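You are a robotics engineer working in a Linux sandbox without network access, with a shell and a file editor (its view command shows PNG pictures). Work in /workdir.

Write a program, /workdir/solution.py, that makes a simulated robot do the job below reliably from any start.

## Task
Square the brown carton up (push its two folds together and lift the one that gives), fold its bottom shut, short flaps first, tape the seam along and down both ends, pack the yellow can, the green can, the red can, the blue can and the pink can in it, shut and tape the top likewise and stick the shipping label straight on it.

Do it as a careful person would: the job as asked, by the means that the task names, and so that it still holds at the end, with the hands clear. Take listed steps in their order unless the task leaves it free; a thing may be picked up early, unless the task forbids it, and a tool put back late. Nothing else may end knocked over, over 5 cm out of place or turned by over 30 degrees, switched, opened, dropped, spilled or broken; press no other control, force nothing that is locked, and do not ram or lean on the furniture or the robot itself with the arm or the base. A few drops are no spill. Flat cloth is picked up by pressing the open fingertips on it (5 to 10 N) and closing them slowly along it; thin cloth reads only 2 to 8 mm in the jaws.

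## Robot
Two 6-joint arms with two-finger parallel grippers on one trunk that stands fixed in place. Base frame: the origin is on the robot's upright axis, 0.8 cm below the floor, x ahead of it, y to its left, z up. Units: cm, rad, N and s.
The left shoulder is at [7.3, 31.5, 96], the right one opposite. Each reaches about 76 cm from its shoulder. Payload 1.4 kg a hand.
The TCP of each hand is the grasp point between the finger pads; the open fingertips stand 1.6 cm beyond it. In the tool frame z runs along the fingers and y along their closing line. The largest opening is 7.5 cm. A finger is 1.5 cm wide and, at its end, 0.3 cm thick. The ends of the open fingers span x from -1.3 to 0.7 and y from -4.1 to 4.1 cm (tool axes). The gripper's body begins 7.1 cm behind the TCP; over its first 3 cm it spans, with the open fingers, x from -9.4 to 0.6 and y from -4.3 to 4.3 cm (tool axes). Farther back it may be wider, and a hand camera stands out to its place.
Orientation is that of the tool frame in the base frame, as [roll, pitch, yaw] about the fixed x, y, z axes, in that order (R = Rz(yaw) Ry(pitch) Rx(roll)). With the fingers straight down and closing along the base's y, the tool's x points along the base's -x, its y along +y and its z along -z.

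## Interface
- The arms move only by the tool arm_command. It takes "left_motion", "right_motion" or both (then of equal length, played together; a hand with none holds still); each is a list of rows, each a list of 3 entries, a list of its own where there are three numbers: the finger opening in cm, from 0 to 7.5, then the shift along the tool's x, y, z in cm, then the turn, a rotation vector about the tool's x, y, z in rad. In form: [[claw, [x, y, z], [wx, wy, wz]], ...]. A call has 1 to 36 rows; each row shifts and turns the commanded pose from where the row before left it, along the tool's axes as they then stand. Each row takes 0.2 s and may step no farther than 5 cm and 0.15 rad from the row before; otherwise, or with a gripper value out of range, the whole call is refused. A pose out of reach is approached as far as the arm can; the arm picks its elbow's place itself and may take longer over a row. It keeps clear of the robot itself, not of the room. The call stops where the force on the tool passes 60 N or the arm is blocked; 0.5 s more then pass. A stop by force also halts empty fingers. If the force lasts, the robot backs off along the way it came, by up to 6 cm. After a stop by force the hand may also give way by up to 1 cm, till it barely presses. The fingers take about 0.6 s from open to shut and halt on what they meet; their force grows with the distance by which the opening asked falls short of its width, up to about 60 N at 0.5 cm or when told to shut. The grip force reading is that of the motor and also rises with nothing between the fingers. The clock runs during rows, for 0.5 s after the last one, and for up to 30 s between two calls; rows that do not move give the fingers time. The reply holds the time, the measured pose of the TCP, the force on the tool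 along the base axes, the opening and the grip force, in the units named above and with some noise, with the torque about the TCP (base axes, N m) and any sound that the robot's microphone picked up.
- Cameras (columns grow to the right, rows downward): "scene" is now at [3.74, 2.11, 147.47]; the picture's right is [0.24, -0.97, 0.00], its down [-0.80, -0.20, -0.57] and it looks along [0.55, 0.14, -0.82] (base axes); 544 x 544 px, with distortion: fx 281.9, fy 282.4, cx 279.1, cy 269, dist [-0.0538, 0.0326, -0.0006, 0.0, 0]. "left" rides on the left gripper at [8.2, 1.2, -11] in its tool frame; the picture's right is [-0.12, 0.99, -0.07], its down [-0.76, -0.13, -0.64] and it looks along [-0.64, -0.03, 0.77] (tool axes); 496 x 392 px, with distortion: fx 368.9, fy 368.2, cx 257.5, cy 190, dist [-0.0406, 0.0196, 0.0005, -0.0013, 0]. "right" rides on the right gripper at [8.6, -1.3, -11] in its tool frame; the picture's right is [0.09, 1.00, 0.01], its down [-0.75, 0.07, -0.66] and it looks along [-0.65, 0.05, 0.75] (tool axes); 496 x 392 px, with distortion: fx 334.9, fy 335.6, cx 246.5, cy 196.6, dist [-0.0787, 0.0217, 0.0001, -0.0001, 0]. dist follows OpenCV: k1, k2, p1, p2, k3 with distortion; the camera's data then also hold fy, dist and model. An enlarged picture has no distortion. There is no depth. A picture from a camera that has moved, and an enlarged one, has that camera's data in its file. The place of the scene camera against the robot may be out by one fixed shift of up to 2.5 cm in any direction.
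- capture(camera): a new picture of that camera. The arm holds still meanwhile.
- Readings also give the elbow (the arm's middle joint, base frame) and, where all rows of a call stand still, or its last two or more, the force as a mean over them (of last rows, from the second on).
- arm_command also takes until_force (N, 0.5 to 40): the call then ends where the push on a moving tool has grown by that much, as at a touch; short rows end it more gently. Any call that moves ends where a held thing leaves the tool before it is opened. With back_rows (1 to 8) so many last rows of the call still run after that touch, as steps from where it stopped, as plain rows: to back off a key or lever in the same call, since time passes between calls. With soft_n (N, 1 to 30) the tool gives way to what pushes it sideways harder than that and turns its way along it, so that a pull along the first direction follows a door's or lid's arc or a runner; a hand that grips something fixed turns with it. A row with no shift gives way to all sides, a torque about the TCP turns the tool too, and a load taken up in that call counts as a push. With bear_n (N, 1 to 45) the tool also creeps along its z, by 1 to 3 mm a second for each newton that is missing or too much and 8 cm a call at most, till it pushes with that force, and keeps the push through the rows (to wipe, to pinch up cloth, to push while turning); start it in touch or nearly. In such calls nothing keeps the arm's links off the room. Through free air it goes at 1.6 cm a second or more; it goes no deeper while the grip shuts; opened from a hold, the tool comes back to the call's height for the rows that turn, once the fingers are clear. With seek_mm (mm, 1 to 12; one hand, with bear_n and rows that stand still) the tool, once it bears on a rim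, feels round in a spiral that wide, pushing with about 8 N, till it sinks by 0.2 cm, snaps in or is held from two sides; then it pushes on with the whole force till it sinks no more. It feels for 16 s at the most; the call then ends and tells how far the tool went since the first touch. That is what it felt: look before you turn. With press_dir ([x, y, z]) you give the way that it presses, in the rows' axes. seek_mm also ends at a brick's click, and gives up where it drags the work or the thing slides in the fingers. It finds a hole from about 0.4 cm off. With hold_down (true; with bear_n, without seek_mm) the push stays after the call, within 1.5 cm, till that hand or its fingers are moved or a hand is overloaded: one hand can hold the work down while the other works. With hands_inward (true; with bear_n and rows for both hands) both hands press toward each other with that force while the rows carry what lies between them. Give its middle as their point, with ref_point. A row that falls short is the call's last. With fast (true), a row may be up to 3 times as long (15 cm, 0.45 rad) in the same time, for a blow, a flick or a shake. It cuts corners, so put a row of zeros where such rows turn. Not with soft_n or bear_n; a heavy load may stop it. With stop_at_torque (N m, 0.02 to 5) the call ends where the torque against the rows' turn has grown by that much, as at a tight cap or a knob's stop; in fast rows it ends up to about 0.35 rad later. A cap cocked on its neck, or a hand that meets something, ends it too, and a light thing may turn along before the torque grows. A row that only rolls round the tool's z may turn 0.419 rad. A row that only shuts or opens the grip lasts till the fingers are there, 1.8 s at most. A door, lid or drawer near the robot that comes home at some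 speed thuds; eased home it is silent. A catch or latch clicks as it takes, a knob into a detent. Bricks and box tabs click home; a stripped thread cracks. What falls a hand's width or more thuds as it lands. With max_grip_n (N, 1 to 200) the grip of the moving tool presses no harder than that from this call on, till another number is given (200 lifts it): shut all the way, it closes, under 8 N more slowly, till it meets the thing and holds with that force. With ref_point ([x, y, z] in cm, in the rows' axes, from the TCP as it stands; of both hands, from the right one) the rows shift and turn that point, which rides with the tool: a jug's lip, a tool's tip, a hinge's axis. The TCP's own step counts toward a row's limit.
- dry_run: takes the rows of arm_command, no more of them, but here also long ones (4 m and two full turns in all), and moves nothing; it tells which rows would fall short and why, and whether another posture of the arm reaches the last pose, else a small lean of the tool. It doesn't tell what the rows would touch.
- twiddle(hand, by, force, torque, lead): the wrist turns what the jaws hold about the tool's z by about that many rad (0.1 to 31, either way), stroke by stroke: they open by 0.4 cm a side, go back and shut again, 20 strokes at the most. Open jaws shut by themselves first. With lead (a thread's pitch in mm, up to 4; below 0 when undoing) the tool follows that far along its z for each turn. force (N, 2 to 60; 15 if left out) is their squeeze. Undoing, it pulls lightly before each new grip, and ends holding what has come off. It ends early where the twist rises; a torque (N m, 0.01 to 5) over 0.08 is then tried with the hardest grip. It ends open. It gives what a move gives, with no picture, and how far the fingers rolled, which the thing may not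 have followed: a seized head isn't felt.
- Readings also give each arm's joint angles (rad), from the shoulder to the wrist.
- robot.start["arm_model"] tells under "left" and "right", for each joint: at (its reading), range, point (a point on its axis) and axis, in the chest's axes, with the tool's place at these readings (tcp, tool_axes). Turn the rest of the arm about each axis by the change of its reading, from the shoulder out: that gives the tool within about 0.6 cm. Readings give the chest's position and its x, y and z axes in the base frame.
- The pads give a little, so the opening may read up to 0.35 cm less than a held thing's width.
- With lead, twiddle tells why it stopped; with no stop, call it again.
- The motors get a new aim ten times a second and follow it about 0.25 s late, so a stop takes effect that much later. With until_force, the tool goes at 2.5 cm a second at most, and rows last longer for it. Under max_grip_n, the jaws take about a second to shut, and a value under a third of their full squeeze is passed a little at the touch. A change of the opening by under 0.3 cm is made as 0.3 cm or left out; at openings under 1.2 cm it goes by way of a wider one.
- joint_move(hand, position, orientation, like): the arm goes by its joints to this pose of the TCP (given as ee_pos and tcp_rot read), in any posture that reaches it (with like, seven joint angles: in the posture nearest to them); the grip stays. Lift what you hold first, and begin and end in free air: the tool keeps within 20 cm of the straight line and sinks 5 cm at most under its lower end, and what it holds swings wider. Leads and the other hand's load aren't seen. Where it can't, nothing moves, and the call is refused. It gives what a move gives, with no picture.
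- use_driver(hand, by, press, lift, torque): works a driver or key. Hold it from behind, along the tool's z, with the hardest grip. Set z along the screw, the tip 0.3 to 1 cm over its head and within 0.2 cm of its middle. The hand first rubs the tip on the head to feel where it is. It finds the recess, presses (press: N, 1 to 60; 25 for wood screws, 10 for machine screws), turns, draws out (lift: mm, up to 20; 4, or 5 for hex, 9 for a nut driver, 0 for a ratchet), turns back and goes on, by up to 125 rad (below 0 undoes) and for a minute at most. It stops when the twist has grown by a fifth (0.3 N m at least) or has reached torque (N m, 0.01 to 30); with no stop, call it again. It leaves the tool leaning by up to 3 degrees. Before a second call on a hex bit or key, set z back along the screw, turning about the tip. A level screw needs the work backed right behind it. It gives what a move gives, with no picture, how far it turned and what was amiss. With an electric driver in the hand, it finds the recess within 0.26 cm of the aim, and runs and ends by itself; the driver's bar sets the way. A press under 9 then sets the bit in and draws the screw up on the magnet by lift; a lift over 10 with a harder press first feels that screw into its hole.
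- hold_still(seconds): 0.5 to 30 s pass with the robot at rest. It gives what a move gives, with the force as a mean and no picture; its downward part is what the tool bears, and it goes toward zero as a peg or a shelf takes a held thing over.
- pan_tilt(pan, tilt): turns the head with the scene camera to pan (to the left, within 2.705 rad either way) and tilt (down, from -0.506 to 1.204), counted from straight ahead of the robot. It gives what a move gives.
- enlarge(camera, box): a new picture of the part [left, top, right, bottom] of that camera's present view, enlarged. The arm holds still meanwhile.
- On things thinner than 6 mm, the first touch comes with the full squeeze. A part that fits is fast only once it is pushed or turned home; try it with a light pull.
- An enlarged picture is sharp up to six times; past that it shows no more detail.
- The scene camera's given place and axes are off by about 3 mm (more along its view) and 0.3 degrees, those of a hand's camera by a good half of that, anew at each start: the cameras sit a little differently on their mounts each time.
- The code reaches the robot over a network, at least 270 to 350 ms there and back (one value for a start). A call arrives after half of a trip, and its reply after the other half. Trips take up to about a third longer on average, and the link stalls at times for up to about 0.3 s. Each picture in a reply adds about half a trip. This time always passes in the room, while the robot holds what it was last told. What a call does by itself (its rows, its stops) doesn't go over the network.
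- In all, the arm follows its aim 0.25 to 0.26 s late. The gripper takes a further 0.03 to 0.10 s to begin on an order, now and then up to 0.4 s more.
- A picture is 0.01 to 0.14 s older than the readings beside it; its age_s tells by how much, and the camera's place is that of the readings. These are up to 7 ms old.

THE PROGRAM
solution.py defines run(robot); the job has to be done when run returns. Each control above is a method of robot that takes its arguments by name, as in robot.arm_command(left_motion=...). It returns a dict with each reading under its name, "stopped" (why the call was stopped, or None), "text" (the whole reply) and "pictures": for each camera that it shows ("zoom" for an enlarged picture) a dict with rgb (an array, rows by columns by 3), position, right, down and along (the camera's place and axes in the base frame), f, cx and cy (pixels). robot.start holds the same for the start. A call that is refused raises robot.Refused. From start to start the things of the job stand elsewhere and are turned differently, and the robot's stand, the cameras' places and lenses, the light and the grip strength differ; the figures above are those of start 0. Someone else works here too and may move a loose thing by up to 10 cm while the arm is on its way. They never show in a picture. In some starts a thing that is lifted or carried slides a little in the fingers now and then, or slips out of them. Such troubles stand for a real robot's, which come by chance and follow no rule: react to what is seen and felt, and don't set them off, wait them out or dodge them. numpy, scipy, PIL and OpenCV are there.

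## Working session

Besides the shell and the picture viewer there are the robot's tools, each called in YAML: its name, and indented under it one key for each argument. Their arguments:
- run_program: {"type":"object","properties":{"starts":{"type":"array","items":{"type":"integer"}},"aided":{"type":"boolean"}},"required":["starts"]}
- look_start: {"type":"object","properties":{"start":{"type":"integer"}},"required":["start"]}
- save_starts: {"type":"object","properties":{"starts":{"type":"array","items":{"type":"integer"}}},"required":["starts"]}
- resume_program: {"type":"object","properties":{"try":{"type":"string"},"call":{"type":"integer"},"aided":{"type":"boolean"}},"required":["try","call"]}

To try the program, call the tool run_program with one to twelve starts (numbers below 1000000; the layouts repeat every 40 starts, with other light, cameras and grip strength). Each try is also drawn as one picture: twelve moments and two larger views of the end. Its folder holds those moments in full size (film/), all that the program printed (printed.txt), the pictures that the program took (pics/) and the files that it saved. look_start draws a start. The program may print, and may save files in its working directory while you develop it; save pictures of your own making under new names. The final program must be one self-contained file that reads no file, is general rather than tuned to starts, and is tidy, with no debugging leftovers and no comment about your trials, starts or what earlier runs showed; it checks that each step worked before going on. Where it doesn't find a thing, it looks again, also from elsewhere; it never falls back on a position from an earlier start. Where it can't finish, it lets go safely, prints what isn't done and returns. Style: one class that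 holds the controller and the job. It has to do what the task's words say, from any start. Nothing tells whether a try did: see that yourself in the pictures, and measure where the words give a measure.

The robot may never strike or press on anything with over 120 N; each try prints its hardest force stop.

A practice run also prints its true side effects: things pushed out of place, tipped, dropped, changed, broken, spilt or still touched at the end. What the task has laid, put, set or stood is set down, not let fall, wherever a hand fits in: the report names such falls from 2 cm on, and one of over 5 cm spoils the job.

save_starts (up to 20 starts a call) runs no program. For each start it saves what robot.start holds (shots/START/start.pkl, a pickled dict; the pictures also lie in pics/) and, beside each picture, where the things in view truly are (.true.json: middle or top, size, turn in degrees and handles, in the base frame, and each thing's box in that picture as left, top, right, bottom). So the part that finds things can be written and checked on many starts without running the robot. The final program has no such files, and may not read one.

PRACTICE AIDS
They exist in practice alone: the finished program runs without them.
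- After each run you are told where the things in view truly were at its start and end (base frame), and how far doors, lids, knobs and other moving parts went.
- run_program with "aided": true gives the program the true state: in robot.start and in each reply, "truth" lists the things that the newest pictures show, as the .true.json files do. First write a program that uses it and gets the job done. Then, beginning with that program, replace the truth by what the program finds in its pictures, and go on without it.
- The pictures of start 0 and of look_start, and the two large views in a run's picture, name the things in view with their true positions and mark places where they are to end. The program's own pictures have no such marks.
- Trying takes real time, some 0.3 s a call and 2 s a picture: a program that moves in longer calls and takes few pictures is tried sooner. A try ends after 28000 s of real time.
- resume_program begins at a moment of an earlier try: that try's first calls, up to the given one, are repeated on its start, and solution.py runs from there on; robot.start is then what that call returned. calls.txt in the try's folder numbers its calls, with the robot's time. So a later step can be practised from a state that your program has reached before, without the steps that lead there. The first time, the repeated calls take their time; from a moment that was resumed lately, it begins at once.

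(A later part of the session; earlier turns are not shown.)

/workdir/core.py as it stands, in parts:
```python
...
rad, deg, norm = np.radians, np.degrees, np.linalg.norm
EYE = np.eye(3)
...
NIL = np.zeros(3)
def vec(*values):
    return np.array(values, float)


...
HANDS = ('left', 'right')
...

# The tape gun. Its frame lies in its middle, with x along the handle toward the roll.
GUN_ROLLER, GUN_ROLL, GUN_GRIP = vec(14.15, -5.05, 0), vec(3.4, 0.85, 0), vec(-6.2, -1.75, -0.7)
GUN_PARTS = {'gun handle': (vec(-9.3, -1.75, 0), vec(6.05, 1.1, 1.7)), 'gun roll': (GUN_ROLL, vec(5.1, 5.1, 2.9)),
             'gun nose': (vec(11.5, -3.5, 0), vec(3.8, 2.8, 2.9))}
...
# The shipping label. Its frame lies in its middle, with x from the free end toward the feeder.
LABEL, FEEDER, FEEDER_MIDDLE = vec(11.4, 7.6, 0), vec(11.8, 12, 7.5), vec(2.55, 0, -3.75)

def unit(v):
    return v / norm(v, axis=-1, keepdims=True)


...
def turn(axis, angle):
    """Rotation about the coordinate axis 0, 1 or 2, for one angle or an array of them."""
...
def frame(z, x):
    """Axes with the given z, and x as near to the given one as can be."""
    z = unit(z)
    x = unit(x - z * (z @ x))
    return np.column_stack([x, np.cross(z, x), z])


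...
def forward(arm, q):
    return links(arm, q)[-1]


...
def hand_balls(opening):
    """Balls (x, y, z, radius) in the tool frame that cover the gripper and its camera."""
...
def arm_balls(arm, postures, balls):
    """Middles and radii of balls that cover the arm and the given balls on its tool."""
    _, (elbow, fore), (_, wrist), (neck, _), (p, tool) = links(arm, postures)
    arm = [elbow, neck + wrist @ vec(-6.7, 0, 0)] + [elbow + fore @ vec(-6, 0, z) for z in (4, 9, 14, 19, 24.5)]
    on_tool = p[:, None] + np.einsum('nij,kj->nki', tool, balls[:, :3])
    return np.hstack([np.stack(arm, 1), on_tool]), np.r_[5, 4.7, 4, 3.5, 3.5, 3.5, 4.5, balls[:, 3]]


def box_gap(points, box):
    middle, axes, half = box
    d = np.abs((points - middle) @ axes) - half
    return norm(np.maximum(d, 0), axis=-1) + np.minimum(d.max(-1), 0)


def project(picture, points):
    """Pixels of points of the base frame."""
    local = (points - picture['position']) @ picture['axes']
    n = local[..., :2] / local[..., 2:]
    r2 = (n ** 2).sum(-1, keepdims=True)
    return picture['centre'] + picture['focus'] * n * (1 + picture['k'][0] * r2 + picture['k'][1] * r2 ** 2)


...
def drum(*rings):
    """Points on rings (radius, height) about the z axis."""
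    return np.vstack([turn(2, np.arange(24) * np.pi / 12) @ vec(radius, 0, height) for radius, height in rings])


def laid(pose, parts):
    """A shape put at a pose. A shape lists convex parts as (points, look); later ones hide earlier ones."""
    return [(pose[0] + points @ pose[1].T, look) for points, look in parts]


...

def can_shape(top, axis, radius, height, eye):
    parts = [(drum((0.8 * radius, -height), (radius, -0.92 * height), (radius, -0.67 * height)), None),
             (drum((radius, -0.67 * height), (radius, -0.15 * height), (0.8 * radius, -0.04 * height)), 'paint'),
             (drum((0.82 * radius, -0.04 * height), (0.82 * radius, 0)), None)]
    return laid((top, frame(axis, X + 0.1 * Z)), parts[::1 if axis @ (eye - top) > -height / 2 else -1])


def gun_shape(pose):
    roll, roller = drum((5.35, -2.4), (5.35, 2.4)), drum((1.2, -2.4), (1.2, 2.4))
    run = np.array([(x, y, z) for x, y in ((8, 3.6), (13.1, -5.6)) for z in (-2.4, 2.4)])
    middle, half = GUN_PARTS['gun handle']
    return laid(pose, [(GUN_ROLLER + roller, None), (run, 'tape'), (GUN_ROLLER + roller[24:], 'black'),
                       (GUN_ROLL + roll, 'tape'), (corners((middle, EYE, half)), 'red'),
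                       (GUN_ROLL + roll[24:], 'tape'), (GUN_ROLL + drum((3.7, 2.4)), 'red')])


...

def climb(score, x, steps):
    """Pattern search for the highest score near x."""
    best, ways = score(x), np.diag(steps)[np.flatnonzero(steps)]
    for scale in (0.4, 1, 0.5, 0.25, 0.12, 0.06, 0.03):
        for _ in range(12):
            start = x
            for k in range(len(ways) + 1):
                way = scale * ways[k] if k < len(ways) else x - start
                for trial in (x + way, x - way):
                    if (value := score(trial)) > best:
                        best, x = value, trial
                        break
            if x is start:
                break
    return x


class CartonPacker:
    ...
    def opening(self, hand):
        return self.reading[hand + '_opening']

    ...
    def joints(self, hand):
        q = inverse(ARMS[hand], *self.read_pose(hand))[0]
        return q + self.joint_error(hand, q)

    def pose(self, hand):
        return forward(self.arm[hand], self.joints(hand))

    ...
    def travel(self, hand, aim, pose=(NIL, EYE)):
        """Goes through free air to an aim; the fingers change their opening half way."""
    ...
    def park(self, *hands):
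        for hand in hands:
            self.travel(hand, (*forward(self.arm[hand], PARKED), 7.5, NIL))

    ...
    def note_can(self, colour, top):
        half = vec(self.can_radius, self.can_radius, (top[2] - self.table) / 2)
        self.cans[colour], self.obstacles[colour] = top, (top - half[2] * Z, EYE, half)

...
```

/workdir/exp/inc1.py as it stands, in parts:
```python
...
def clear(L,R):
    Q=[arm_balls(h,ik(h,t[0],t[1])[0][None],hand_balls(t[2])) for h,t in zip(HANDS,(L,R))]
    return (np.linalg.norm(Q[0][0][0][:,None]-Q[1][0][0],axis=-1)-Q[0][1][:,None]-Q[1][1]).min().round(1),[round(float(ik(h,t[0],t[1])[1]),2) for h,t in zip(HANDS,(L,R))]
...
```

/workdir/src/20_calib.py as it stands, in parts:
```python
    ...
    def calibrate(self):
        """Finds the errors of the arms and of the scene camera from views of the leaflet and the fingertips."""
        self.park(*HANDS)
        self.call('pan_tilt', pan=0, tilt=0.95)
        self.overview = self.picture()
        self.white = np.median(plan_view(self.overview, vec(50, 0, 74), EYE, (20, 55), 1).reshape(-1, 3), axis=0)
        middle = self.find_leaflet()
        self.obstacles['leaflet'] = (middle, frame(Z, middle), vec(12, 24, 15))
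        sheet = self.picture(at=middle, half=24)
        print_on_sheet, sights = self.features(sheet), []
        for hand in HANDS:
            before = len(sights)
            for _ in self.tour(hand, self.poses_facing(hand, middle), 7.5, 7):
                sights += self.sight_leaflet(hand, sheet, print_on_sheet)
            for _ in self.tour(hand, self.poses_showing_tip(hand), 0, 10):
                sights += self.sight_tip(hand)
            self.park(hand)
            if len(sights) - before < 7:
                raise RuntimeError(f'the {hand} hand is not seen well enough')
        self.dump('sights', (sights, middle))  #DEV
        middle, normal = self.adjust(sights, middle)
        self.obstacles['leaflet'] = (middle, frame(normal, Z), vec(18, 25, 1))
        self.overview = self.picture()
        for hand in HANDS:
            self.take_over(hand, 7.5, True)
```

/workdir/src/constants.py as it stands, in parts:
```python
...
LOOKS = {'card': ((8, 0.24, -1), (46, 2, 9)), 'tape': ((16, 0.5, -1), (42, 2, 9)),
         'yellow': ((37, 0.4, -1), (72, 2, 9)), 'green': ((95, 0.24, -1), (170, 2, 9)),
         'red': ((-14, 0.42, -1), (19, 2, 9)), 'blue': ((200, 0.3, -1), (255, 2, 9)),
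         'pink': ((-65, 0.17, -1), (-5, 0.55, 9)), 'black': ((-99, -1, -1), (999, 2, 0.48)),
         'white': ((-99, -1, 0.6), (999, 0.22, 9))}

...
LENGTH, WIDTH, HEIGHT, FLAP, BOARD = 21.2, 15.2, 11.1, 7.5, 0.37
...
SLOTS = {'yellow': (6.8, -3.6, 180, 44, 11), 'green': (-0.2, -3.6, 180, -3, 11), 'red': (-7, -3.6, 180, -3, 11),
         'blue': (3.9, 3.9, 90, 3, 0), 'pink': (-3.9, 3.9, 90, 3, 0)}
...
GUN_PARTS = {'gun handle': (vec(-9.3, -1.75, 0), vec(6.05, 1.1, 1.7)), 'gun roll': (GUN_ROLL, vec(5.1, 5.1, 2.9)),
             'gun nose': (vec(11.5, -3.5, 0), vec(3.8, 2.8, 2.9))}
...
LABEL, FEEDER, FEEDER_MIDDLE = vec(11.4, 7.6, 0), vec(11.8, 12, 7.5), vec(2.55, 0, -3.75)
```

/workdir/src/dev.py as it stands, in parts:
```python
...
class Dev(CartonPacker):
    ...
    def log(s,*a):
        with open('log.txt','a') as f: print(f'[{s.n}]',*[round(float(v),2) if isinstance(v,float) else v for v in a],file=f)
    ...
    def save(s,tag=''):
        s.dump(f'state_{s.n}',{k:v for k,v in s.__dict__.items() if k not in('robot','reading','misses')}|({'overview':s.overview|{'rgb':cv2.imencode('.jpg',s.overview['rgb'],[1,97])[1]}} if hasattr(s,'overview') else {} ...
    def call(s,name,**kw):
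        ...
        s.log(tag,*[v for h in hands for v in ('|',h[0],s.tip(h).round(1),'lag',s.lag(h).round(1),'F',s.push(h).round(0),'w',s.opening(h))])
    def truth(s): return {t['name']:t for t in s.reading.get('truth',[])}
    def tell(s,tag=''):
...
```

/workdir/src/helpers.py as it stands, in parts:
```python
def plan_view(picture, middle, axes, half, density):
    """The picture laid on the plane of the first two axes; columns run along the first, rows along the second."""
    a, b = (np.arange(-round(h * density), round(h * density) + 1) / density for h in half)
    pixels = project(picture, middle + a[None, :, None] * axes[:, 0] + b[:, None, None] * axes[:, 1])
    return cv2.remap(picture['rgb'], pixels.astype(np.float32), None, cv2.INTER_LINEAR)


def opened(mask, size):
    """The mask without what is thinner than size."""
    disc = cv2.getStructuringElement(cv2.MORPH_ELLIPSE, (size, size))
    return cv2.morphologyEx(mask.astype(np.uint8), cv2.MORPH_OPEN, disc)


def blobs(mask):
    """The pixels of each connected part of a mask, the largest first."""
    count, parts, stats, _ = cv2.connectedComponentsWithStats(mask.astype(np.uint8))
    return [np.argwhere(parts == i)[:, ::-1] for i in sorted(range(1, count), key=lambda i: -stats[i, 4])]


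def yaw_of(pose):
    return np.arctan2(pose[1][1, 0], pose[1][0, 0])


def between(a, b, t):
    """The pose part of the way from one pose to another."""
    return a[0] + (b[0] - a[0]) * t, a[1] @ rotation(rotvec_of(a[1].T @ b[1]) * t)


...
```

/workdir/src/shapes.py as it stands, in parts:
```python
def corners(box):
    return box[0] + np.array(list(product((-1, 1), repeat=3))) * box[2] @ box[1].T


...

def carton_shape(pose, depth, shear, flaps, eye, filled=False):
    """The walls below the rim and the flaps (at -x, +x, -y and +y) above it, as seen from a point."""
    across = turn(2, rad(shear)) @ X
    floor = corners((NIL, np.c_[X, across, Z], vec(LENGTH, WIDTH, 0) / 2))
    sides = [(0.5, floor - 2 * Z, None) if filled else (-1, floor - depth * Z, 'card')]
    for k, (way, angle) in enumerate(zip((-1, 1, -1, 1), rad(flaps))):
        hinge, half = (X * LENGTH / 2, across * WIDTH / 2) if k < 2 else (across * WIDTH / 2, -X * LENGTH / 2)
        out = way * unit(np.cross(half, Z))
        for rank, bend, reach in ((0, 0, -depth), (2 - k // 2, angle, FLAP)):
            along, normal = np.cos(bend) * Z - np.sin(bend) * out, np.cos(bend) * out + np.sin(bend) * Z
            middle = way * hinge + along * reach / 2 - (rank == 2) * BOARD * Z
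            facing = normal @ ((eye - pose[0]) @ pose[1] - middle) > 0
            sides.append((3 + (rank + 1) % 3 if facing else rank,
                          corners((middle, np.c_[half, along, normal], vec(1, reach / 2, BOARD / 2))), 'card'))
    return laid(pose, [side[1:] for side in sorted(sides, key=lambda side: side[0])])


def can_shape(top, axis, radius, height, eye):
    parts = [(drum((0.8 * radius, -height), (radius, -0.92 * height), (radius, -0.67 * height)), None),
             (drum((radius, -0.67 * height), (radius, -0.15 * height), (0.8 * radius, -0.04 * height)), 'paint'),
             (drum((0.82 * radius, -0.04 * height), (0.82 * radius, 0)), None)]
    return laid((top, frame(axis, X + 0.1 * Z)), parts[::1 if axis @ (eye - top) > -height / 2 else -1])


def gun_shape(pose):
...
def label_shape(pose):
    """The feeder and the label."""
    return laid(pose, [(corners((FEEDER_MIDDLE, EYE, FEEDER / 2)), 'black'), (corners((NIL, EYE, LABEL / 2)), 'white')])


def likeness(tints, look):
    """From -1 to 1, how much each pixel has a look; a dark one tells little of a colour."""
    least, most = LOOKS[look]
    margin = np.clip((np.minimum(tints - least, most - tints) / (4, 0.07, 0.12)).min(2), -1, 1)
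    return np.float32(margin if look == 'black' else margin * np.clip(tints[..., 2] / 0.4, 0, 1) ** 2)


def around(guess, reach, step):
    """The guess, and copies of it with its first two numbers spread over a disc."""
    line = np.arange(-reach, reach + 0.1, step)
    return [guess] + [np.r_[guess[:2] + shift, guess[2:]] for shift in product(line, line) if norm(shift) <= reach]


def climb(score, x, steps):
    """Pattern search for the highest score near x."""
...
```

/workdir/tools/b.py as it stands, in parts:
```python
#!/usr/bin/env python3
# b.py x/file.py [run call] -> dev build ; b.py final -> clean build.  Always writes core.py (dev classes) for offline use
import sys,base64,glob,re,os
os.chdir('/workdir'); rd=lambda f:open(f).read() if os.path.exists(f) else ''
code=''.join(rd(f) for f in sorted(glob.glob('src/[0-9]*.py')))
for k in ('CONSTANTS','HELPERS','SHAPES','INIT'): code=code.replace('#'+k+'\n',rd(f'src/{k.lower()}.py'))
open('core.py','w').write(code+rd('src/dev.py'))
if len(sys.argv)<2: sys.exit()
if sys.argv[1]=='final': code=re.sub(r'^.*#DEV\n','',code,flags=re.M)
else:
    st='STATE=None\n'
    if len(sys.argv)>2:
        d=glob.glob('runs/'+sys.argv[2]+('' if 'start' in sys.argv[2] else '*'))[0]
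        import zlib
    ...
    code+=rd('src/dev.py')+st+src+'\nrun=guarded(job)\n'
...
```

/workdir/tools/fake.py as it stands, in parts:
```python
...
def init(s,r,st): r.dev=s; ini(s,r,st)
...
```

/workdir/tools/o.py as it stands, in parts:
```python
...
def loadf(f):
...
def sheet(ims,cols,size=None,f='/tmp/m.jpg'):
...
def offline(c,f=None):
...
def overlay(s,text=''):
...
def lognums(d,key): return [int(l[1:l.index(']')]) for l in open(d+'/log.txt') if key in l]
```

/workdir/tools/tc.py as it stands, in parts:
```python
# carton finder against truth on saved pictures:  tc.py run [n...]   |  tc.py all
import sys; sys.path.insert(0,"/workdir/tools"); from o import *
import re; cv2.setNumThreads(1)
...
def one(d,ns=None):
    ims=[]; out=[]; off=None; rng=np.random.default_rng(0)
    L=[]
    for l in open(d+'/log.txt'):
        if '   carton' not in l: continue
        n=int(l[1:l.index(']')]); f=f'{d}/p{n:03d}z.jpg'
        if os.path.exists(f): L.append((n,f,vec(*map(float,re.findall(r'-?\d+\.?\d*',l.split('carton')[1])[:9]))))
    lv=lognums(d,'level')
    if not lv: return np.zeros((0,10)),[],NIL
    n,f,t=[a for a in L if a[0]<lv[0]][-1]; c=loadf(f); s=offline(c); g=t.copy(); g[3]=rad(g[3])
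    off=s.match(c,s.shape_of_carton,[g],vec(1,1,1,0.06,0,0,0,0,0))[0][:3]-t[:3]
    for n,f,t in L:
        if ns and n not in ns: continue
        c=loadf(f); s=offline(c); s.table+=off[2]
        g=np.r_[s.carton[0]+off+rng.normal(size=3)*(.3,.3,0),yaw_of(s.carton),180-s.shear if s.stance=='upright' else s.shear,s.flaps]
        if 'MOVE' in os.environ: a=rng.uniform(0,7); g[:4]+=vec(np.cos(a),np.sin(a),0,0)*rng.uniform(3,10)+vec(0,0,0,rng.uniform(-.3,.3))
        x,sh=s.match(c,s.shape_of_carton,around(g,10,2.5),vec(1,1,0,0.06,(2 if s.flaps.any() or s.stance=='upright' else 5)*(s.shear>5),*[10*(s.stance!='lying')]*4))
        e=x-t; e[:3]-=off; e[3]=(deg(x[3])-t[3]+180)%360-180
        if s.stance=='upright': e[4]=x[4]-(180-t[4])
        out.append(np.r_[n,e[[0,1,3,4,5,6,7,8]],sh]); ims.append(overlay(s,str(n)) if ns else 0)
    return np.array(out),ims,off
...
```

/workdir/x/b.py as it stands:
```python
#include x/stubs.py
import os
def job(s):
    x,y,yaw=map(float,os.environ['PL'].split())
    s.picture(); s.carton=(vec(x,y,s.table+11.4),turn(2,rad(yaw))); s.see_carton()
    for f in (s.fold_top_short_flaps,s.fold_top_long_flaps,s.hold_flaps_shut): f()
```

```bash
cd /workdir && cat > src/30_eyes.py <<'E'

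    # ------------------------------------------------------------------ finding things

    def shades(self, picture):
        """The picture against the table's colour, and its hue, saturation and brightness."""
        white = self.white
        if picture['camera'] != 'scene':
            pixels = picture['rgb'][:240:4, ::4].reshape(-1, 3)
            pale = pixels.min(1) > 0.7 * np.maximum(pixels.max(1), np.percentile(pixels, 60))
            white = np.median(pixels[pale] if pale.any() else pixels, axis=0)
        shade = cv2.GaussianBlur(np.float32(picture['rgb'] / (white + 1)), (0, 0), 1)
        tints = cv2.cvtColor(shade, cv2.COLOR_RGB2HSV)
        tints[..., 0] = (tints[..., 0] + 90) % 360 - 90
        return shade, tints

    def unhidden(self, picture, boxes):
        """1 where the picture shows neither the arms nor any of the boxes, else 0; at half the picture's size."""
        mask = np.float32(drawn(picture, [(corners(box), None) for box in boxes]) == 0)
        for hand in HANDS:
            load = [self.held[hand]['balls']] if self.held[hand] and picture['camera'] != hand else []
            balls = np.vstack([hand_balls(self.opening(hand)), *load])
            points, radii = arm_balls(self.arm[hand], self.joints(hand)[None], balls)
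            for point, radius in zip(points[0], radii):
                depth = (point - picture['position']) @ picture['axes'][:, 2]
                if depth > max(2 * radius, 0.6 * norm(point - picture['position'])):
                    cv2.circle(mask, np.int32(project(picture, point) / 2),
                               int(picture['focus'][0] * radius / depth / 2), 0, -1)
        return mask

    def match(self, picture, shape, guesses, steps, hiding=()):
        """Fits the numbers of shape(numbers, eye) to a picture by looks and edges, from the best of the guesses.

        What the picture does not tell stays as guessed. Also gives the share of the shape that it bears out.
        """
        def total(values, mask):
            return cv2.mean(values, mask)[0] * cv2.countNonZero(mask)

        def regions(x):
            parts = shape(x, picture['position'])
            canvas = drawn(picture, parts)
            tables = [np.uint8([0] + [part[1] == look for part in parts] + [0] * (255 - len(parts))) for look in signs]
            return canvas, [(sign, cv2.LUT(canvas, table)) for sign, table in zip(signs.values(), tables)]

        def score(x):
            canvas, areas = regions(x)
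            edges = (total(slopes[0], cv2.absdiff(canvas[1:], canvas[:-1]))
                     + total(slopes[1], cv2.absdiff(canvas[:, 1:], canvas[:, :-1])))
            return sum(total(*area) for area in areas) / density ** 2 + 0.4 * edges / density

        (shade, tints), clear = (image[::2, ::2] for image in self.shades(picture)), self.unhidden(picture, hiding)
        signs = {look: likeness(tints, look) * clear for look in {part[1] for part in shape(guesses[0], NIL)} if look}
        slopes = [np.minimum(4 * norm(np.diff(np.log(shade + 0.2), axis=k), axis=2), 1) for k in (0, 1)]
        slopes = [(s - np.median(s)) * clear[:len(s), :s.shape[1]] for s in slopes]
        slopes = [cv2.GaussianBlur(s, (0, 0), 0.8) + cv2.GaussianBlur(s, (0, 0), 4) for s in slopes]
        density = picture['focus'][0] / norm(guesses[0][:3] - picture['position']) / 2
        start = max(guesses, key=lambda x: score(x) - norm(x[:2] - guesses[0][:2]))
        best = climb(lambda x: score(x) - (abs(x - start) / (steps + 1e-9)).sum(), start, steps)
        areas = regions(best)[1]
        self.last_match = picture, regions(best)[0], clear, score(best)  #DEV
        return best, (sum(total(np.maximum(sign, 0), mask) for sign, mask in areas)
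                      / (1 + sum(total(abs(sign) + 0.03, mask) for sign, mask in areas)))

    def views(self):
        """Pictures of the table: from the head with the free hands out of the way, then from their cameras."""
        free = [hand for hand in HANDS if not self.held[hand] and not self.aim[hand][3].any()]
        self.park(*free)
        yield self.picture()
        for hand in free:
            for swing in (-0.5, 0.1, 0.7):
                self.travel(hand, (*forward(self.arm[hand], vec(swing, 0.4, 1, 1.45, 1.57, 0)), 7.5, NIL))
                yield self.picture(hand)
            self.park(hand)

    def spots(self, picture, look, height, size):
        """Places over the table where the picture has most of a look, in patches of about a size."""
        signs = picture | {'rgb': np.maximum(likeness(self.shades(picture)[1], look), 0)}
        view = cv2.GaussianBlur(plan_view(signs, vec(55, 0, height), EYE, (50, 85), 2), (0, 0), 0.6 * size)
        peaks = np.argwhere((view == cv2.dilate(view, np.ones((15, 15)))) & (view > 0.05))
        peaks = [vec(5 + k[1] / 2, k[0] / 2 - 85, height) for k in sorted(peaks, key=lambda k: -view[tuple(k)])]
        return [peak for peak in peaks if self.inside_table(peak) > -3]

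    def locate(self, name, look, shape, guess, steps, camera, turns=(0,)):
        """The numbers (place, yaw, more) of a thing's shape.

        It is looked for with a camera, if one is named, round the guess; then all over the table, turned in all ways.
        """
        def extent(x):
            points = np.vstack([part[0] for part in shape(x, NIL)])
            return points.mean(0), norm(points - points.mean(0), axis=1).max()

        def tries():
            middle, size = extent(guess)
            if camera:
                yield self.picture(camera, middle if camera == 'scene' else None, size + 4), around(guess, 10, 2.5)
            self.log('SEARCH', name)  #DEV
            turned = [np.r_[guess[:3], guess[3] + rad(angle), guess[4:]] for angle in turns]
            for view in self.views():
                for spot in self.spots(view, look, middle[2], size)[:5]:
                    if all(box_gap(vec(*spot[:2], box[0][2]), box) > 0 for box in others):
                        yield (self.picture(at=spot, half=size + 5) if view['camera'] == 'scene' else view,
                               [g for x in turned for g in around(np.r_[x[:3] + spot - extent(x)[0], x[3:]], 5, 2.5)])

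        others = [box for key, box in self.obstacles.items() if key.split()[0] not in name.split() + ['table']]
        for picture, guesses in tries():
            far = norm(guesses[0][:3] - picture['position'])
            hiding = [box for box in others if norm(box[0] - picture['position']) < far]
            numbers, share = self.match(picture, shape, guesses, steps, hiding)
            self.seen(name, numbers, share)  #DEV
            if share > 0.6:
                return numbers
        raise RuntimeError(f'the {name} is not to be seen')

    def see_carton(self, camera='scene'):
        """Finds the carton's pose and shear, and gives the angles that its flaps seem to have."""
        def shape(x, eye):
            p, axes = pose_of(x)
            if not lying:
                return carton_shape((p, axes), p[2] - self.table, x[4], x[5:], eye, 'red' not in self.obstacles)
            rim = turn(1, -rad(x[4])) @ X * WIDTH / 2 + vec(0, -HEIGHT / 2, BOARD / 2)
            return carton_shape((p + axes @ rim, axes @ turn(0, np.pi / 2)), HEIGHT + FLAP, x[4], x[5:], eye)

        lying, loose = self.stance == 'lying', self.stance != 'upright' and not self.flaps.any()
        steps = vec(1, 1, camera is None, 0.06, (5 if loose else 1) * (self.shear > 5), *[0 if lying else 8] * 4)
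        guess = np.r_[self.carton[0], yaw_of(self.carton), self.shear, self.flaps]
        numbers = self.locate('carton', 'card', shape, guess, steps, camera, range(-75, 90, 15))
        self.carton, self.shear = pose_of(numbers), numbers[4]
        self.obstacles['carton'] = box_round(shape(np.r_[numbers[:5], self.flaps], NIL), self.carton[1])
        return numbers[5:]

    def see_can(self, colour, camera):
        """Finds a can; at first sight, its size is free, too. Gives its radius and height."""
        def shape(x, eye):
            return can_shape(x[:3], Z, x[4], x[2] - self.table, colour, eye)

        new = colour not in self.cans
        guess = np.r_[self.cans.get(colour, (self.table + 9) * Z), 0, self.can_radius]
        numbers = self.locate(f'{colour} can', colour, shape, guess, vec(1, 1, new, 0, 0.5 * new), camera)
        self.note_can(colour, numbers[:3])
        return numbers[4], numbers[2]

    def see_gun(self, camera):
        self.gun = p, axes = pose_of(self.locate(
            'tape gun', 'tape', lambda x, eye: gun_shape(pose_of(x)), np.r_[self.gun[0], yaw_of(self.gun)],
            vec(1, 1, 0, 0.1), camera, range(0, 360, 15)))
        self.obstacles |= {part: (p + axes @ middle, axes, half) for part, (middle, half) in GUN_PARTS.items()}

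    def see_label(self, camera='scene'):
        self.label = p, axes = pose_of(self.locate(
            'label on its feeder', 'black', lambda x, eye: label_shape(pose_of(x)),
            np.r_[self.label[0], yaw_of(self.label)], vec(1, 1, 0, 0.15), camera, range(0, 360, 15)))
        self.obstacles['feeder'] = (p + axes @ FEEDER_MIDDLE, axes, FEEDER / 2)

    def find_table_outline(self):
        """The hull of the plain, table-coloured parts of the overview."""
        view = plan_view(self.overview, vec(55, 0, self.table), EYE, (40, 85), 2).astype(np.float32)
        shade = np.log((cv2.GaussianBlur(view, (0, 0), 1) + 10) / (self.white + 10))
        change = cv2.morphologyEx(shade, cv2.MORPH_GRADIENT, np.ones((3, 3))).max(2)
        plain = opened((change < 0.1) & (np.ptp(shade, axis=2) < 0.12) & (shade.mean(2) > -0.45), 5)
        parts = [pixels / 2 + vec(15, -85) for pixels in blobs(plain)]
        parts = [part for part in parts if (abs(part - vec(52, 0)) < vec(14, 40)).all(1).sum() > 20]
        self.table_outline = cv2.convexHull(np.vstack(parts).astype(np.float32))

    def inside_table(self, point):
        return cv2.pointPolygonTest(self.table_outline, (float(point[0]), float(point[1])), True)

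    def set_table(self, height):
        """Notes the table's height, with all that stands on it; the place of work keeps off its edge."""
        rise, self.table = (height - self.table) * Z, height
        self.carton, self.gun, self.label = ((p + rise, axes) for p, axes in (self.carton, self.gun, self.label))
        self.cans = {colour: top + rise for colour, top in self.cans.items()}
        self.obstacles['table'] = (vec(60, 0, height - 5), EYE, vec(45, 90, 5))
        self.find_table_outline()
        self.bench = vec(41 + np.clip(11 - self.inside_table((41, 3)), 0, 2.5), 0, height)

    def survey(self):
        """Finds all the things. The flat carton's size in the picture tells the table's height."""
        self.set_table(USUAL_TABLE)
        self.see_carton(None)
        p, axes = self.carton
        self.carton = (vec(*p[:2], self.table), axes)
        self.set_table(p[2] + 0.4)
        self.see_carton()
        self.see_gun(None)
        self.see_label(None)
        self.can_radius, top = np.median([self.see_can(colour, None) for colour in SLOTS], axis=0)
        for colour in SLOTS:
            self.cans[colour][2] = top
            self.see_can(colour, 'scene')
E
python3 - <<'E'
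import sys; sys.path.insert(0,'/workdir/tools'); from ed import *
sub('shapes.py',"floor - 2 * Z, None)","floor - 2 * Z, 'any')","radius, height, eye):","radius, height, colour, eye):","'paint')","colour)",
"def carton_shape(",'''def box_round(shape, axes):
    points = np.vstack([part[0] for part in shape]) @ axes
    return axes @ (points.min(0) + points.max(0)) / 2, axes, np.ptp(points, axis=0) / 2


def drawn(picture, shape):
    """The number of the part that each pixel shows, or 0; at half the picture's size."""
    canvas = np.zeros(picture['rgb'][::2, ::2].shape[:2], np.uint8)
    for number, (points, _) in enumerate(shape, 1):
        points = points[unit(points - picture['position']) @ picture['axes'][:, 2] > 0.4]
        if len(points):
            cv2.fillConvexPoly(canvas, cv2.convexHull(np.int32(8 * project(picture, points))), number, shift=4)
    return canvas


def carton_shape(''')
sub('helpers.py',"def between(",'''def pose_of(numbers):
    return numbers[:3], turn(2, numbers[3])


def between(''')
sub('constants.py',"(999, 0.22, 9))}","(999, 0.22, 9)), 'any': ((-99, -1, -1), (999, 2, 9))}\nUSUAL_TABLE = 74")
sub('20_calib.py',"vec(50, 0, 74)","vec(50, 0, USUAL_TABLE)")
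open('/workdir/src/init.py','w').write("""        self.overview = self.white = self.table_outline = self.bench = self.gun_home = None
        self.table, self.cans, self.can_radius = 0, {}, 2.65
        self.carton = self.gun = self.label = (NIL, turn(2, -np.pi / 2))
        self.stance, self.shear, self.flaps = 'lying', 2, np.zeros(4)
""")
sub('dev.py',"'misses')","'misses','last_match')","    def truth(s)",'''    def seen(s,name,x,share):
        T=s.truth(); t=T.get({'carton':'brown carton','tape gun':'red tape gun','label on its feeder':'shipping label','label':'shipping label'}.get(name,name)); e=''
        if t and name!='carton': e='off %s'%np.r_[x[:2]-t['centre'][:2],x[2]-(t['foot_top_z'][1] if 'can' in name else t['centre'][2]),x[4]-t['size'][0]/2 if 'can' in name else (deg(x[3])-t['yaw']+45)%90-45].round(1)
        elif t: e='T '+' '.join(''.join(w[:1] for w in k.split()[2:4])+'%.0f'%v['now'] for k,v in sorted(T.items()) if abs(v.get('now',0))>0.9 and k[-9:] not in ('back wall','ight wall') and (s.stance!='upright' or 'bottom' not in k))+(' tilt %d'%t['tilt'] if t['tilt']%90 else '')
        s.log('see',name,np.r_[x[:3].round(1),round(deg(x[3])),x[4:].round(0 if name=='carton' else 2)],round(share,2),e)
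    def truth(s)''')
E
python3 tools/b.py; cat > tools/tg.py <<'E'
# can/gun/label fits against truth (less the carton's offset)
import sys; sys.path.insert(0,"/workdir/tools"); from o import *
from tc import one
ims=[]; E={k:[] for k in ('can','size','gun','label','hcan','hgun')}
for d in sorted(glob.glob('runs/085_*'))+['runs/084_start%d'%k for k in (45,48,50,60)]:
    off=one(d,[1])[2]+.4*Z
    if not off[0]: continue
    n=lognums(d,'finding the things')[0]; R=[]
    for k,col in enumerate(SLOTS):
        c=loadf(f'{d}/p{n-6+k:03d}z.jpg'); s=offline(c); s.table+=off[2]; t=s.cans[col]+off
        shape=lambda x,eye:can_shape(x[:3],Z,x[4],x[2]-s.table,col,eye)
        hid=[b for kk,b in s.obstacles.items() if kk not in (col,'table') and norm(b[0]-c['position'])<norm(t-c['position'])]
        x,sh=s.match(c,shape,around(vec(t[0]+1,t[1]-1,s.table+9,0,2.65),5,2.5),vec(1,1,1,0,.5),hid); R.append((x[2]-t[2],x[4]-s.can_radius)); 
        if k==len(ims)%5 and len(ims)<8: ims.append(overlay(s))
        x,sh=s.match(c,shape,around(vec(t[0]+1,t[1]-1,t[2],0,s.can_radius),5,2.5),vec(1,1,0,0,0),hid); E['can'].append(np.r_[x[:2]-t[:2],sh])
    E['size'].append(np.median(R,0))
    c=loadf(f'{d}/p{n-1:03d}z.jpg'); s=offline(c); g=np.r_[s.gun[0]+off,yaw_of(s.gun)]
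    x,sh=s.match(c,lambda x,e:gun_shape(pose_of(x)),[g+(1,1,0,.1)],vec(1,1,0,.1)); E['gun'].append(np.r_[((x-g)[:3]@s.gun[1])[:2],deg(x[3]-g[3]),sh]); gx=x; gi=overlay(s)
    c=loadf(f'{d}/p{n:03d}z.jpg'); s=offline(c); g=np.r_[s.label[0]+off,yaw_of(s.label)]
    x,sh=s.match(c,lambda x,e:label_shape(pose_of(x)),[g+(1,1,0,.1)],vec(1,1,0,.15)); E['label'].append(np.r_[((x-g)[:3]@s.label[1])[:2],deg(x[3]-g[3]),sh]); li=overlay(s)
    for f in sorted(glob.glob(d+'/p*[lr].jpg')):
        if int(os.path.basename(f)[1:4])<n: continue
        c=loadf(f); s=offline(c); h=c['camera']; s.table+=off[2]
        if s.held[h]: continue
        if abs(s.opening(h)-5.5)<.1:
            g=np.r_[s.gun[0]+off,yaw_of(s.gun)]; x,sh=s.match(c,lambda x,e:gun_shape(pose_of(x)),around(g+(1,1,0,.1),10,2.5),vec(1,1,0,.1)); E['hgun'].append(np.r_[((x-g)[:3]@s.gun[1])[:2],deg(x[3]-g[3]),sh]); hg=overlay(s)
        for col in SLOTS:
            t=c['truth'].get(col+' can')
            if t and col in s.obstacles and norm((s.cans[col]-s.pose(h)[0])[:2])<2.5:
                x,sh=s.match(c,shape,around(np.r_[s.cans[col]+off,0,s.can_radius],10,2.5),vec(1,1,0,0,0)); E['hcan'].append(np.r_[x[:2]-off[:2]-t['centre'][:2],sh]); hc=overlay(s)
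for k,v in E.items(): v=np.array(v); print(k,len(v),'mean',v.mean(0),'sd',v.std(0),'min',v.min(0),'max',v.max(0))
sheet(ims+[gi,li,hg,hc],4,(440,440))
E
sed -i 's/s\.shape_of_carton/cshape(s)/g' tools/tc.py; cat >> tools/o.py <<'E'
def cshape(s):
    def shape(x,eye):
        p,axes=pose_of(x)
        if s.stance!='lying': return carton_shape((p, axes), p[2] - s.table, x[4], x[5:], eye, 'red' not in s.obstacles)
        rim = turn(1, -rad(x[4])) @ X * WIDTH / 2 + vec(0, -HEIGHT / 2, BOARD / 2)
        return carton_shape((p + axes @ rim, axes @ turn(0, np.pi / 2)), HEIGHT + FLAP, x[4], x[5:], eye)
    return shape
E
rm -f /tmp/m.jpg; python3 tools/tg.py
```

```text
can 65 mean [-0.37 -0.21  0.63] sd [0.34 0.22 0.07] min [-1.9  -1.09  0.39] max [0.29 0.33 0.77]
size 13 mean [ 0.09 -0.16] sd [0.72 0.05] min [-1.3  -0.22] max [ 1.04 -0.07]
gun 13 mean [ 0.48 -0.08 -0.11  0.87] sd [0.17 0.11 0.79 0.02] min [ 0.13 -0.22 -0.97  0.84] max [0.82 0.1  1.15 0.9 ]
label 13 mean [-0.23 -0.18  0.12  0.82] sd [0.12 0.16 0.54 0.06] min [-0.41 -0.48 -1.06  0.68] max [0.09 0.13 1.17 0.88]
hcan 54 mean [-0.13 -0.14  0.48] sd [0.48 0.33 0.19] min [-1.17 -0.74  0.  ] max [2.58 1.22 0.73]
hgun 5 mean [0.38 0.13 0.5  0.9 ] sd [0.17 0.14 0.66 0.02] min [ 0.17 -0.01 -0.46  0.88] max [0.61 0.39 1.32 0.93]
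```

View /tmp/m.jpg

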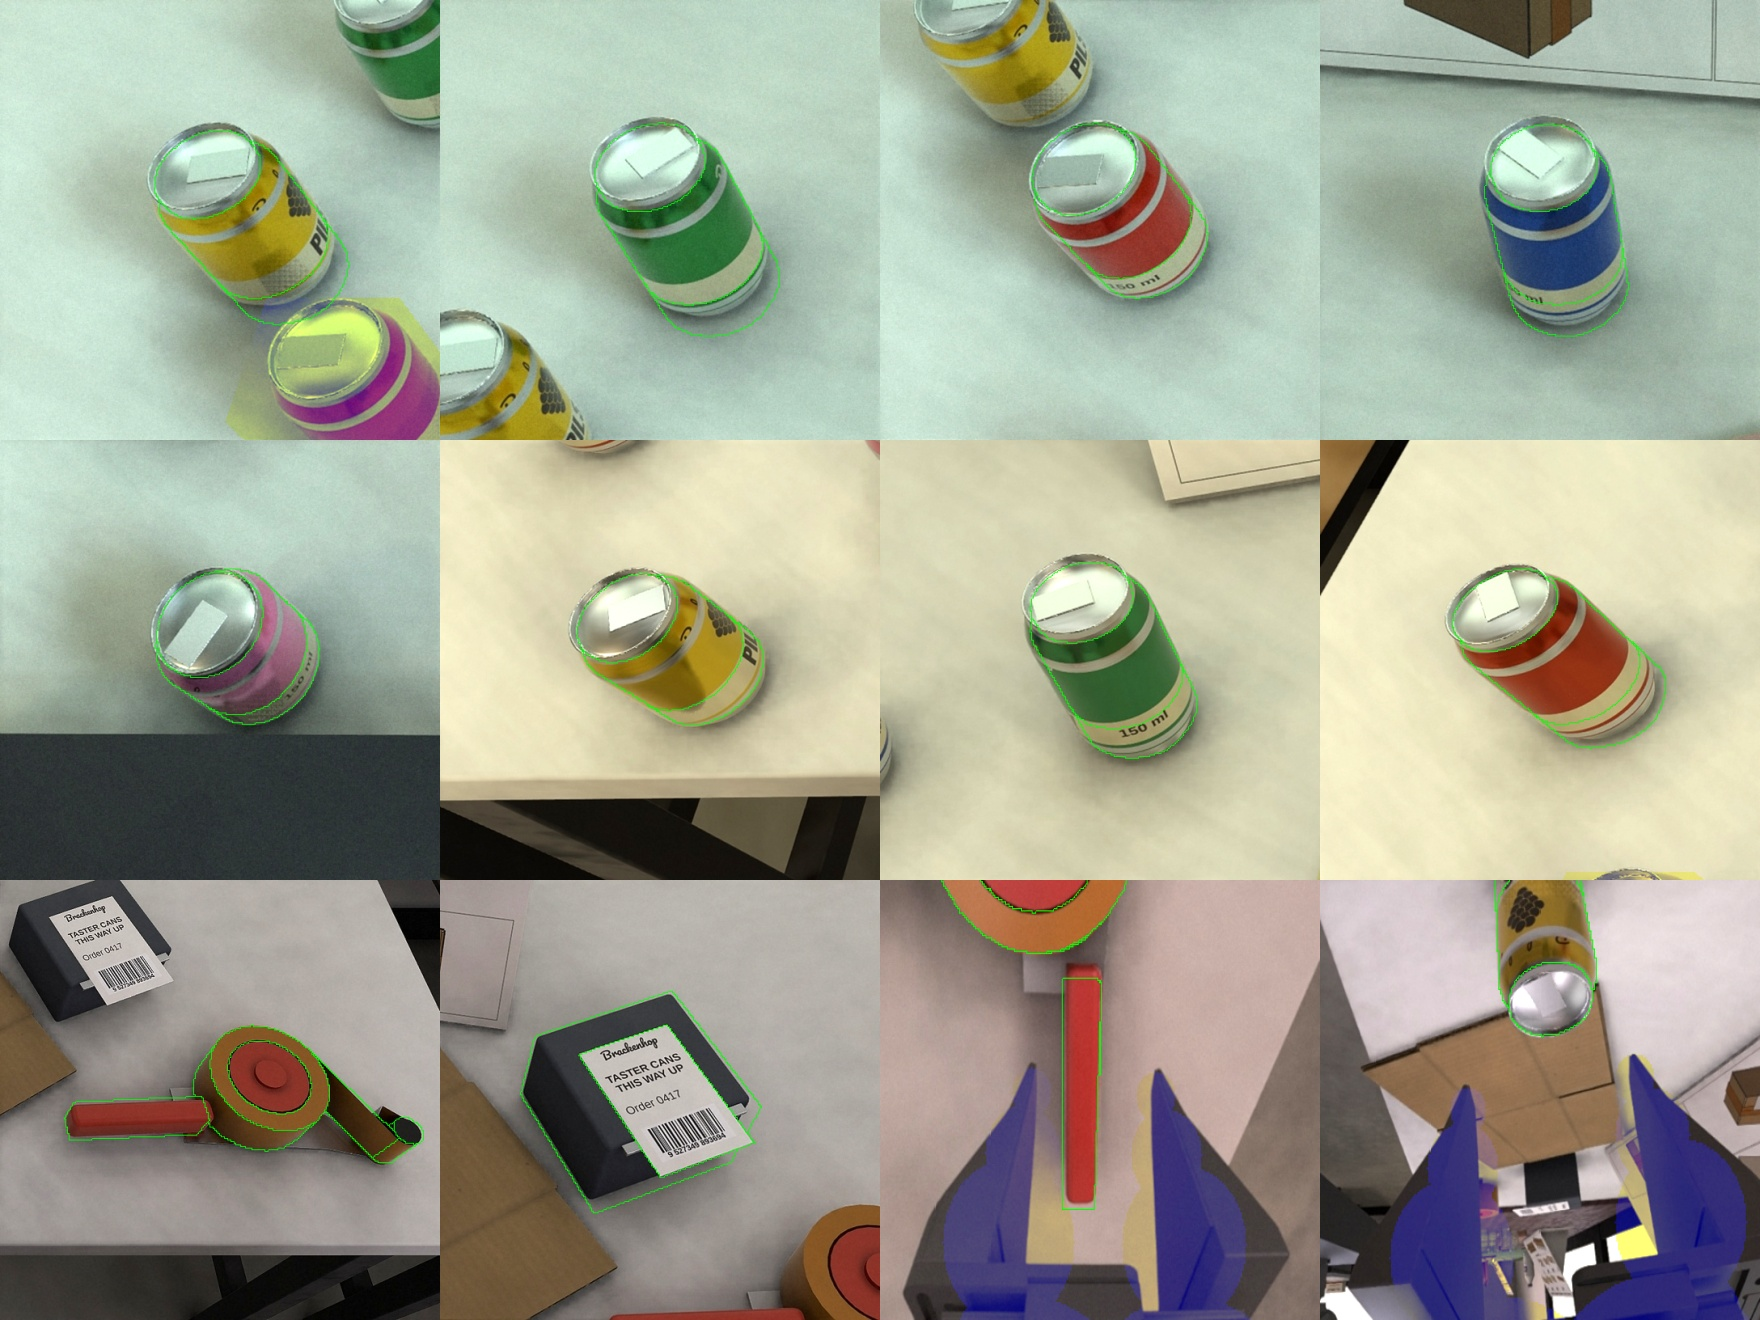

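```bash
cd /workdir && python3 - <<'E'
import sys; sys.path.insert(0,'/workdir/tools'); from ed import *
import re
t=open('/workdir/src/shapes.py').read()
t=t[:t.index('def climb(')]+'''def climb(score, count):
    """Pattern search from zero for the numbers with the highest score."""
    x = np.zeros(count)
    best = score(x)
    for scale in (0.4, 1, 0.5, 0.25, 0.12, 0.06, 0.03):
        for _ in range(12):
            start = x
            for k in range(count + 1):
                way = scale * np.eye(count)[k] if k < count else x - start
                for trial in (x + way, x - way):
                    if (value := score(trial)) > best:
                        best, x = value, trial
                        break
            if x is start:
                break
    return x
'''
a=t.index('def can_shape'); b=t.index('def gun_shape')
t=t[:a]+'''def can_shape(top, axis, radius, height, colour, eye):
    rings = CAN_RINGS * vec(radius, -height)
    parts = [(drum(*rings[k:k + 2]), colour if k % 2 else None) for k in range(len(rings) - 1)]
    return laid((top, frame(axis, X + 0.1 * Z)), parts[::1 if axis @ (eye - top) > -height / 2 else -1])


'''+t[b:]
open('/workdir/src/shapes.py','w').write(t)
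sub('constants.py',"\n# The tape gun.","""# Radius and depth, as shares of a can's, of the rings between its pale and its painted bands
CAN_RINGS = vec((0.97, 0.96), (1, 0.64), (1, 0.23), (1, 0.17), (0.85, 0.04), (0.85, 0))

# The tape gun.""","vec(-9.3, -1.75, 0), vec(6.05, 1.1, 1.7)","vec(-9.05, -1.75, 0), vec(6.15, 1, 1.6)","vec(11.8, 12, 7.5), vec(2.55, 0, -3.75)","vec(10.8, 11.8, 7.5), vec(2.95, 0, -3.75)")
sub('30_eyes.py',"best = climb(lambda x: score(x) - (abs(x - start) / (steps + 1e-9)).sum(), start, steps)",
"steps = steps[steps.any(1)]\n        best = start + climb(lambda amounts: score(start + amounts @ steps) - abs(amounts).sum(), len(steps)) @ steps",
"steps = vec(1, 1, camera is None, 0.06, (5 if loose else 1) * (self.shear > 5), *[0 if lying else 8] * 4)","steps = np.diag([1, 1, camera is None, 0.06, (5 if loose else 1) * (self.shear > 5)] + [0 if lying else 8] * 4)",
"vec(1, 1, 0, 0.1), camera","np.diag([1, 1, 0, 0.1]), camera","vec(1, 1, 0, 0.15), camera","np.diag([1, 1, 0, 0.15]), camera")
E
python3 tools/b.py
sed -i -E 's/vec\(1,1,1,0,.5\)/np.array([(2,0,0,0,0),(0,2,0,0,0),(*3*unit(t-c["position"]),0,0),(0,0,0,0,.7)])/; s/vec\((1,1,[01],[^()]*)\)/np.diag([\1])/g' tools/tg.py tools/tc.py; sed -i 's/around(g,10,2.5),vec(\(.*\))$/around(g,10,2.5),np.diag(vec(\1))/' tools/tc.py
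cat > /tmp/d.py <<'E'
import sys; sys.path.insert(0,"/workdir/tools"); from o import *
from tc import one
import core
D=[]
for d in sorted(glob.glob('runs/085_*'))+['runs/084_start%d'%k for k in (45,48,50,60)]:
    off=one(d,[1])[2]+.4*Z
    if not off[0]: continue
    n=lognums(d,'finding the things')[0]
    for k,col in enumerate(SLOTS):
        c=loadf(f'{d}/p{n-6+k:03d}z.jpg'); s=offline(c); s.table+=off[2]; t=s.cans[col]+off; h=t[2]-s.table
        shape=lambda x,eye:can_shape(x[:3],Z,x[4],x[2]-s.table,col,eye)
        x,sh=s.match(c,shape,[np.r_[t,0,s.can_radius]],np.diag([2,2,0,0,0]))
        a0=np.arctan2(*(c['position']-t)[1::-1]); a=a0+np.linspace(-1.2,1.2,60); f=np.linspace(-.05,1.05,331)
        P=x[:3]+s.can_radius*np.stack([np.cos(a),np.sin(a),0*a],-1)[None]-f[:,None,None]*h*Z
        im=cv2.remap(c['rgb'][...,::-1],np.float32(project(c,P)),None,1); im[15::30,:6]=(0,255,255); D.append(im)
sheet(D[:60],30)
E
rm -f /tmp/m.jpg; python3 tools/tg.py; python3 /tmp/d.py
```

```text
can 65 mean [-0.19 -0.04  0.74] sd [0.28 0.25 0.09] min [-1.81 -1.    0.51] max [0.94 1.41 0.9 ]
size 13 mean [-0.45 -0.1 ] sd [0.16 0.04] min [-0.89 -0.2 ] max [-0.18 -0.05]
gun 13 mean [ 0.49 -0.09  0.04  0.89] sd [0.15 0.15 0.52 0.02] min [ 0.22 -0.29 -0.74  0.86] max [0.82 0.1  0.8  0.92]
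label 13 mean [-0.23 -0.16  0.26  0.87] sd [0.12 0.16 0.35 0.06] min [-0.43 -0.45 -0.37  0.73] max [0.04 0.14 0.74 0.93]
hcan 54 mean [ 0.08 -0.12  0.57] sd [0.7  0.43 0.21] min [-0.61 -0.83  0.  ] max [3.9  1.88 0.85]
hgun 5 mean [0.36 0.11 0.54 0.94] sd [0.16 0.13 0.63 0.02] min [ 0.16 -0.01 -0.29  0.91] max [0.54 0.36 1.49 0.95]
```

View /tmp/m.jpg

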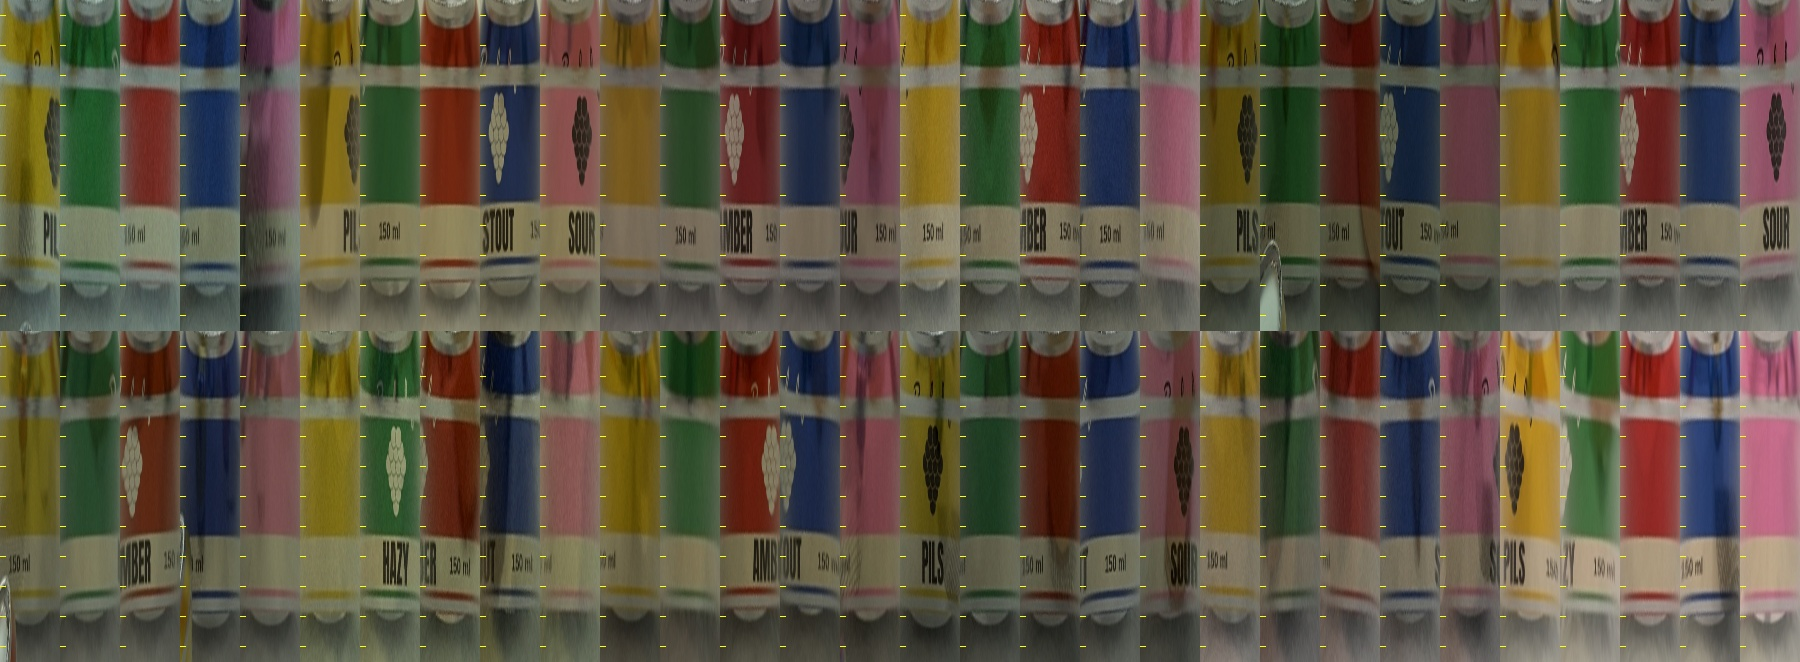

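```bash
cd /workdir && python3 - <<'E'
import sys; sys.path.insert(0,'/workdir/tools'); from ed import *
sub('constants.py',"vec((0.97, 0.96), (1, 0.64), (1, 0.23),","vec((1, 0.9), (1, 0.84), (1, 0.81), (1, 0.635), (1, 0.235),",
"((37, 0.4, -1), (72,","((37, 0.33, -1), (72,","((95, 0.24, -1), (170,","((90, 0.16, -1), (170,","((-14, 0.42, -1), (19,","((-14, 0.35, -1), (21,","((200, 0.3, -1)","((195, 0.2, -1)","((-65, 0.17, -1), (-5, 0.55, 9))","((-65, 0.13, -1), (0, 0.6, 9))")
sub('tools/tg.py',"hc=overlay(s)","hc=overlay(s,'%s %.2f'%(col,sh)); bad.append((min(sh,1.3-norm(E['hcan'][-1][:2])),hc))","E['can'].append(np.r_[x[:2]-t[:2],sh])","E['can'].append(np.r_[x[:2]-t[:2],sh]); bad.append((min(sh,1.2-norm(x[:2]-t[:2])),overlay(s,'%s %.2f'%(col,sh))))","ims=[];","ims=[]; bad=[];","sheet(ims+[gi,li,hg,hc],4,(440,440))","sheet([b[1] for b in sorted(bad,key=lambda b:b[0])[:18]],6,(300,270))","np.diag([1,1,0,0,0])","np.diag([2,2,0,0,0])")
E
python3 tools/b.py; rm -f /tmp/m.jpg; python3 tools/tg.py
```

```text
can 65 mean [-0.18 -0.03  0.79] sd [0.27 0.26 0.07] min [-1.8  -1.    0.54] max [0.94 1.5  0.92]
size 13 mean [-0.12 -0.1 ] sd [0.05 0.05] min [-0.18 -0.17] max [0.03 0.03]
gun 13 mean [ 0.49 -0.11  0.07  0.9 ] sd [0.15 0.15 0.49 0.02] min [ 0.22 -0.35 -0.57  0.87] max [0.82 0.1  0.8  0.92]
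label 13 mean [-0.23 -0.16  0.26  0.87] sd [0.12 0.16 0.35 0.06] min [-0.43 -0.45 -0.37  0.73] max [0.04 0.14 0.74 0.93]
hcan 54 mean [ 0.09 -0.16  0.66] sd [0.71 0.5  0.2 ] min [-0.62 -1.5   0.  ] max [3.84 2.06 0.89]
hgun 5 mean [0.36 0.1  0.44 0.94] sd [0.15 0.13 0.44 0.01] min [ 0.16 -0.   -0.29  0.92] max [0.54 0.36 0.97 0.96]
```

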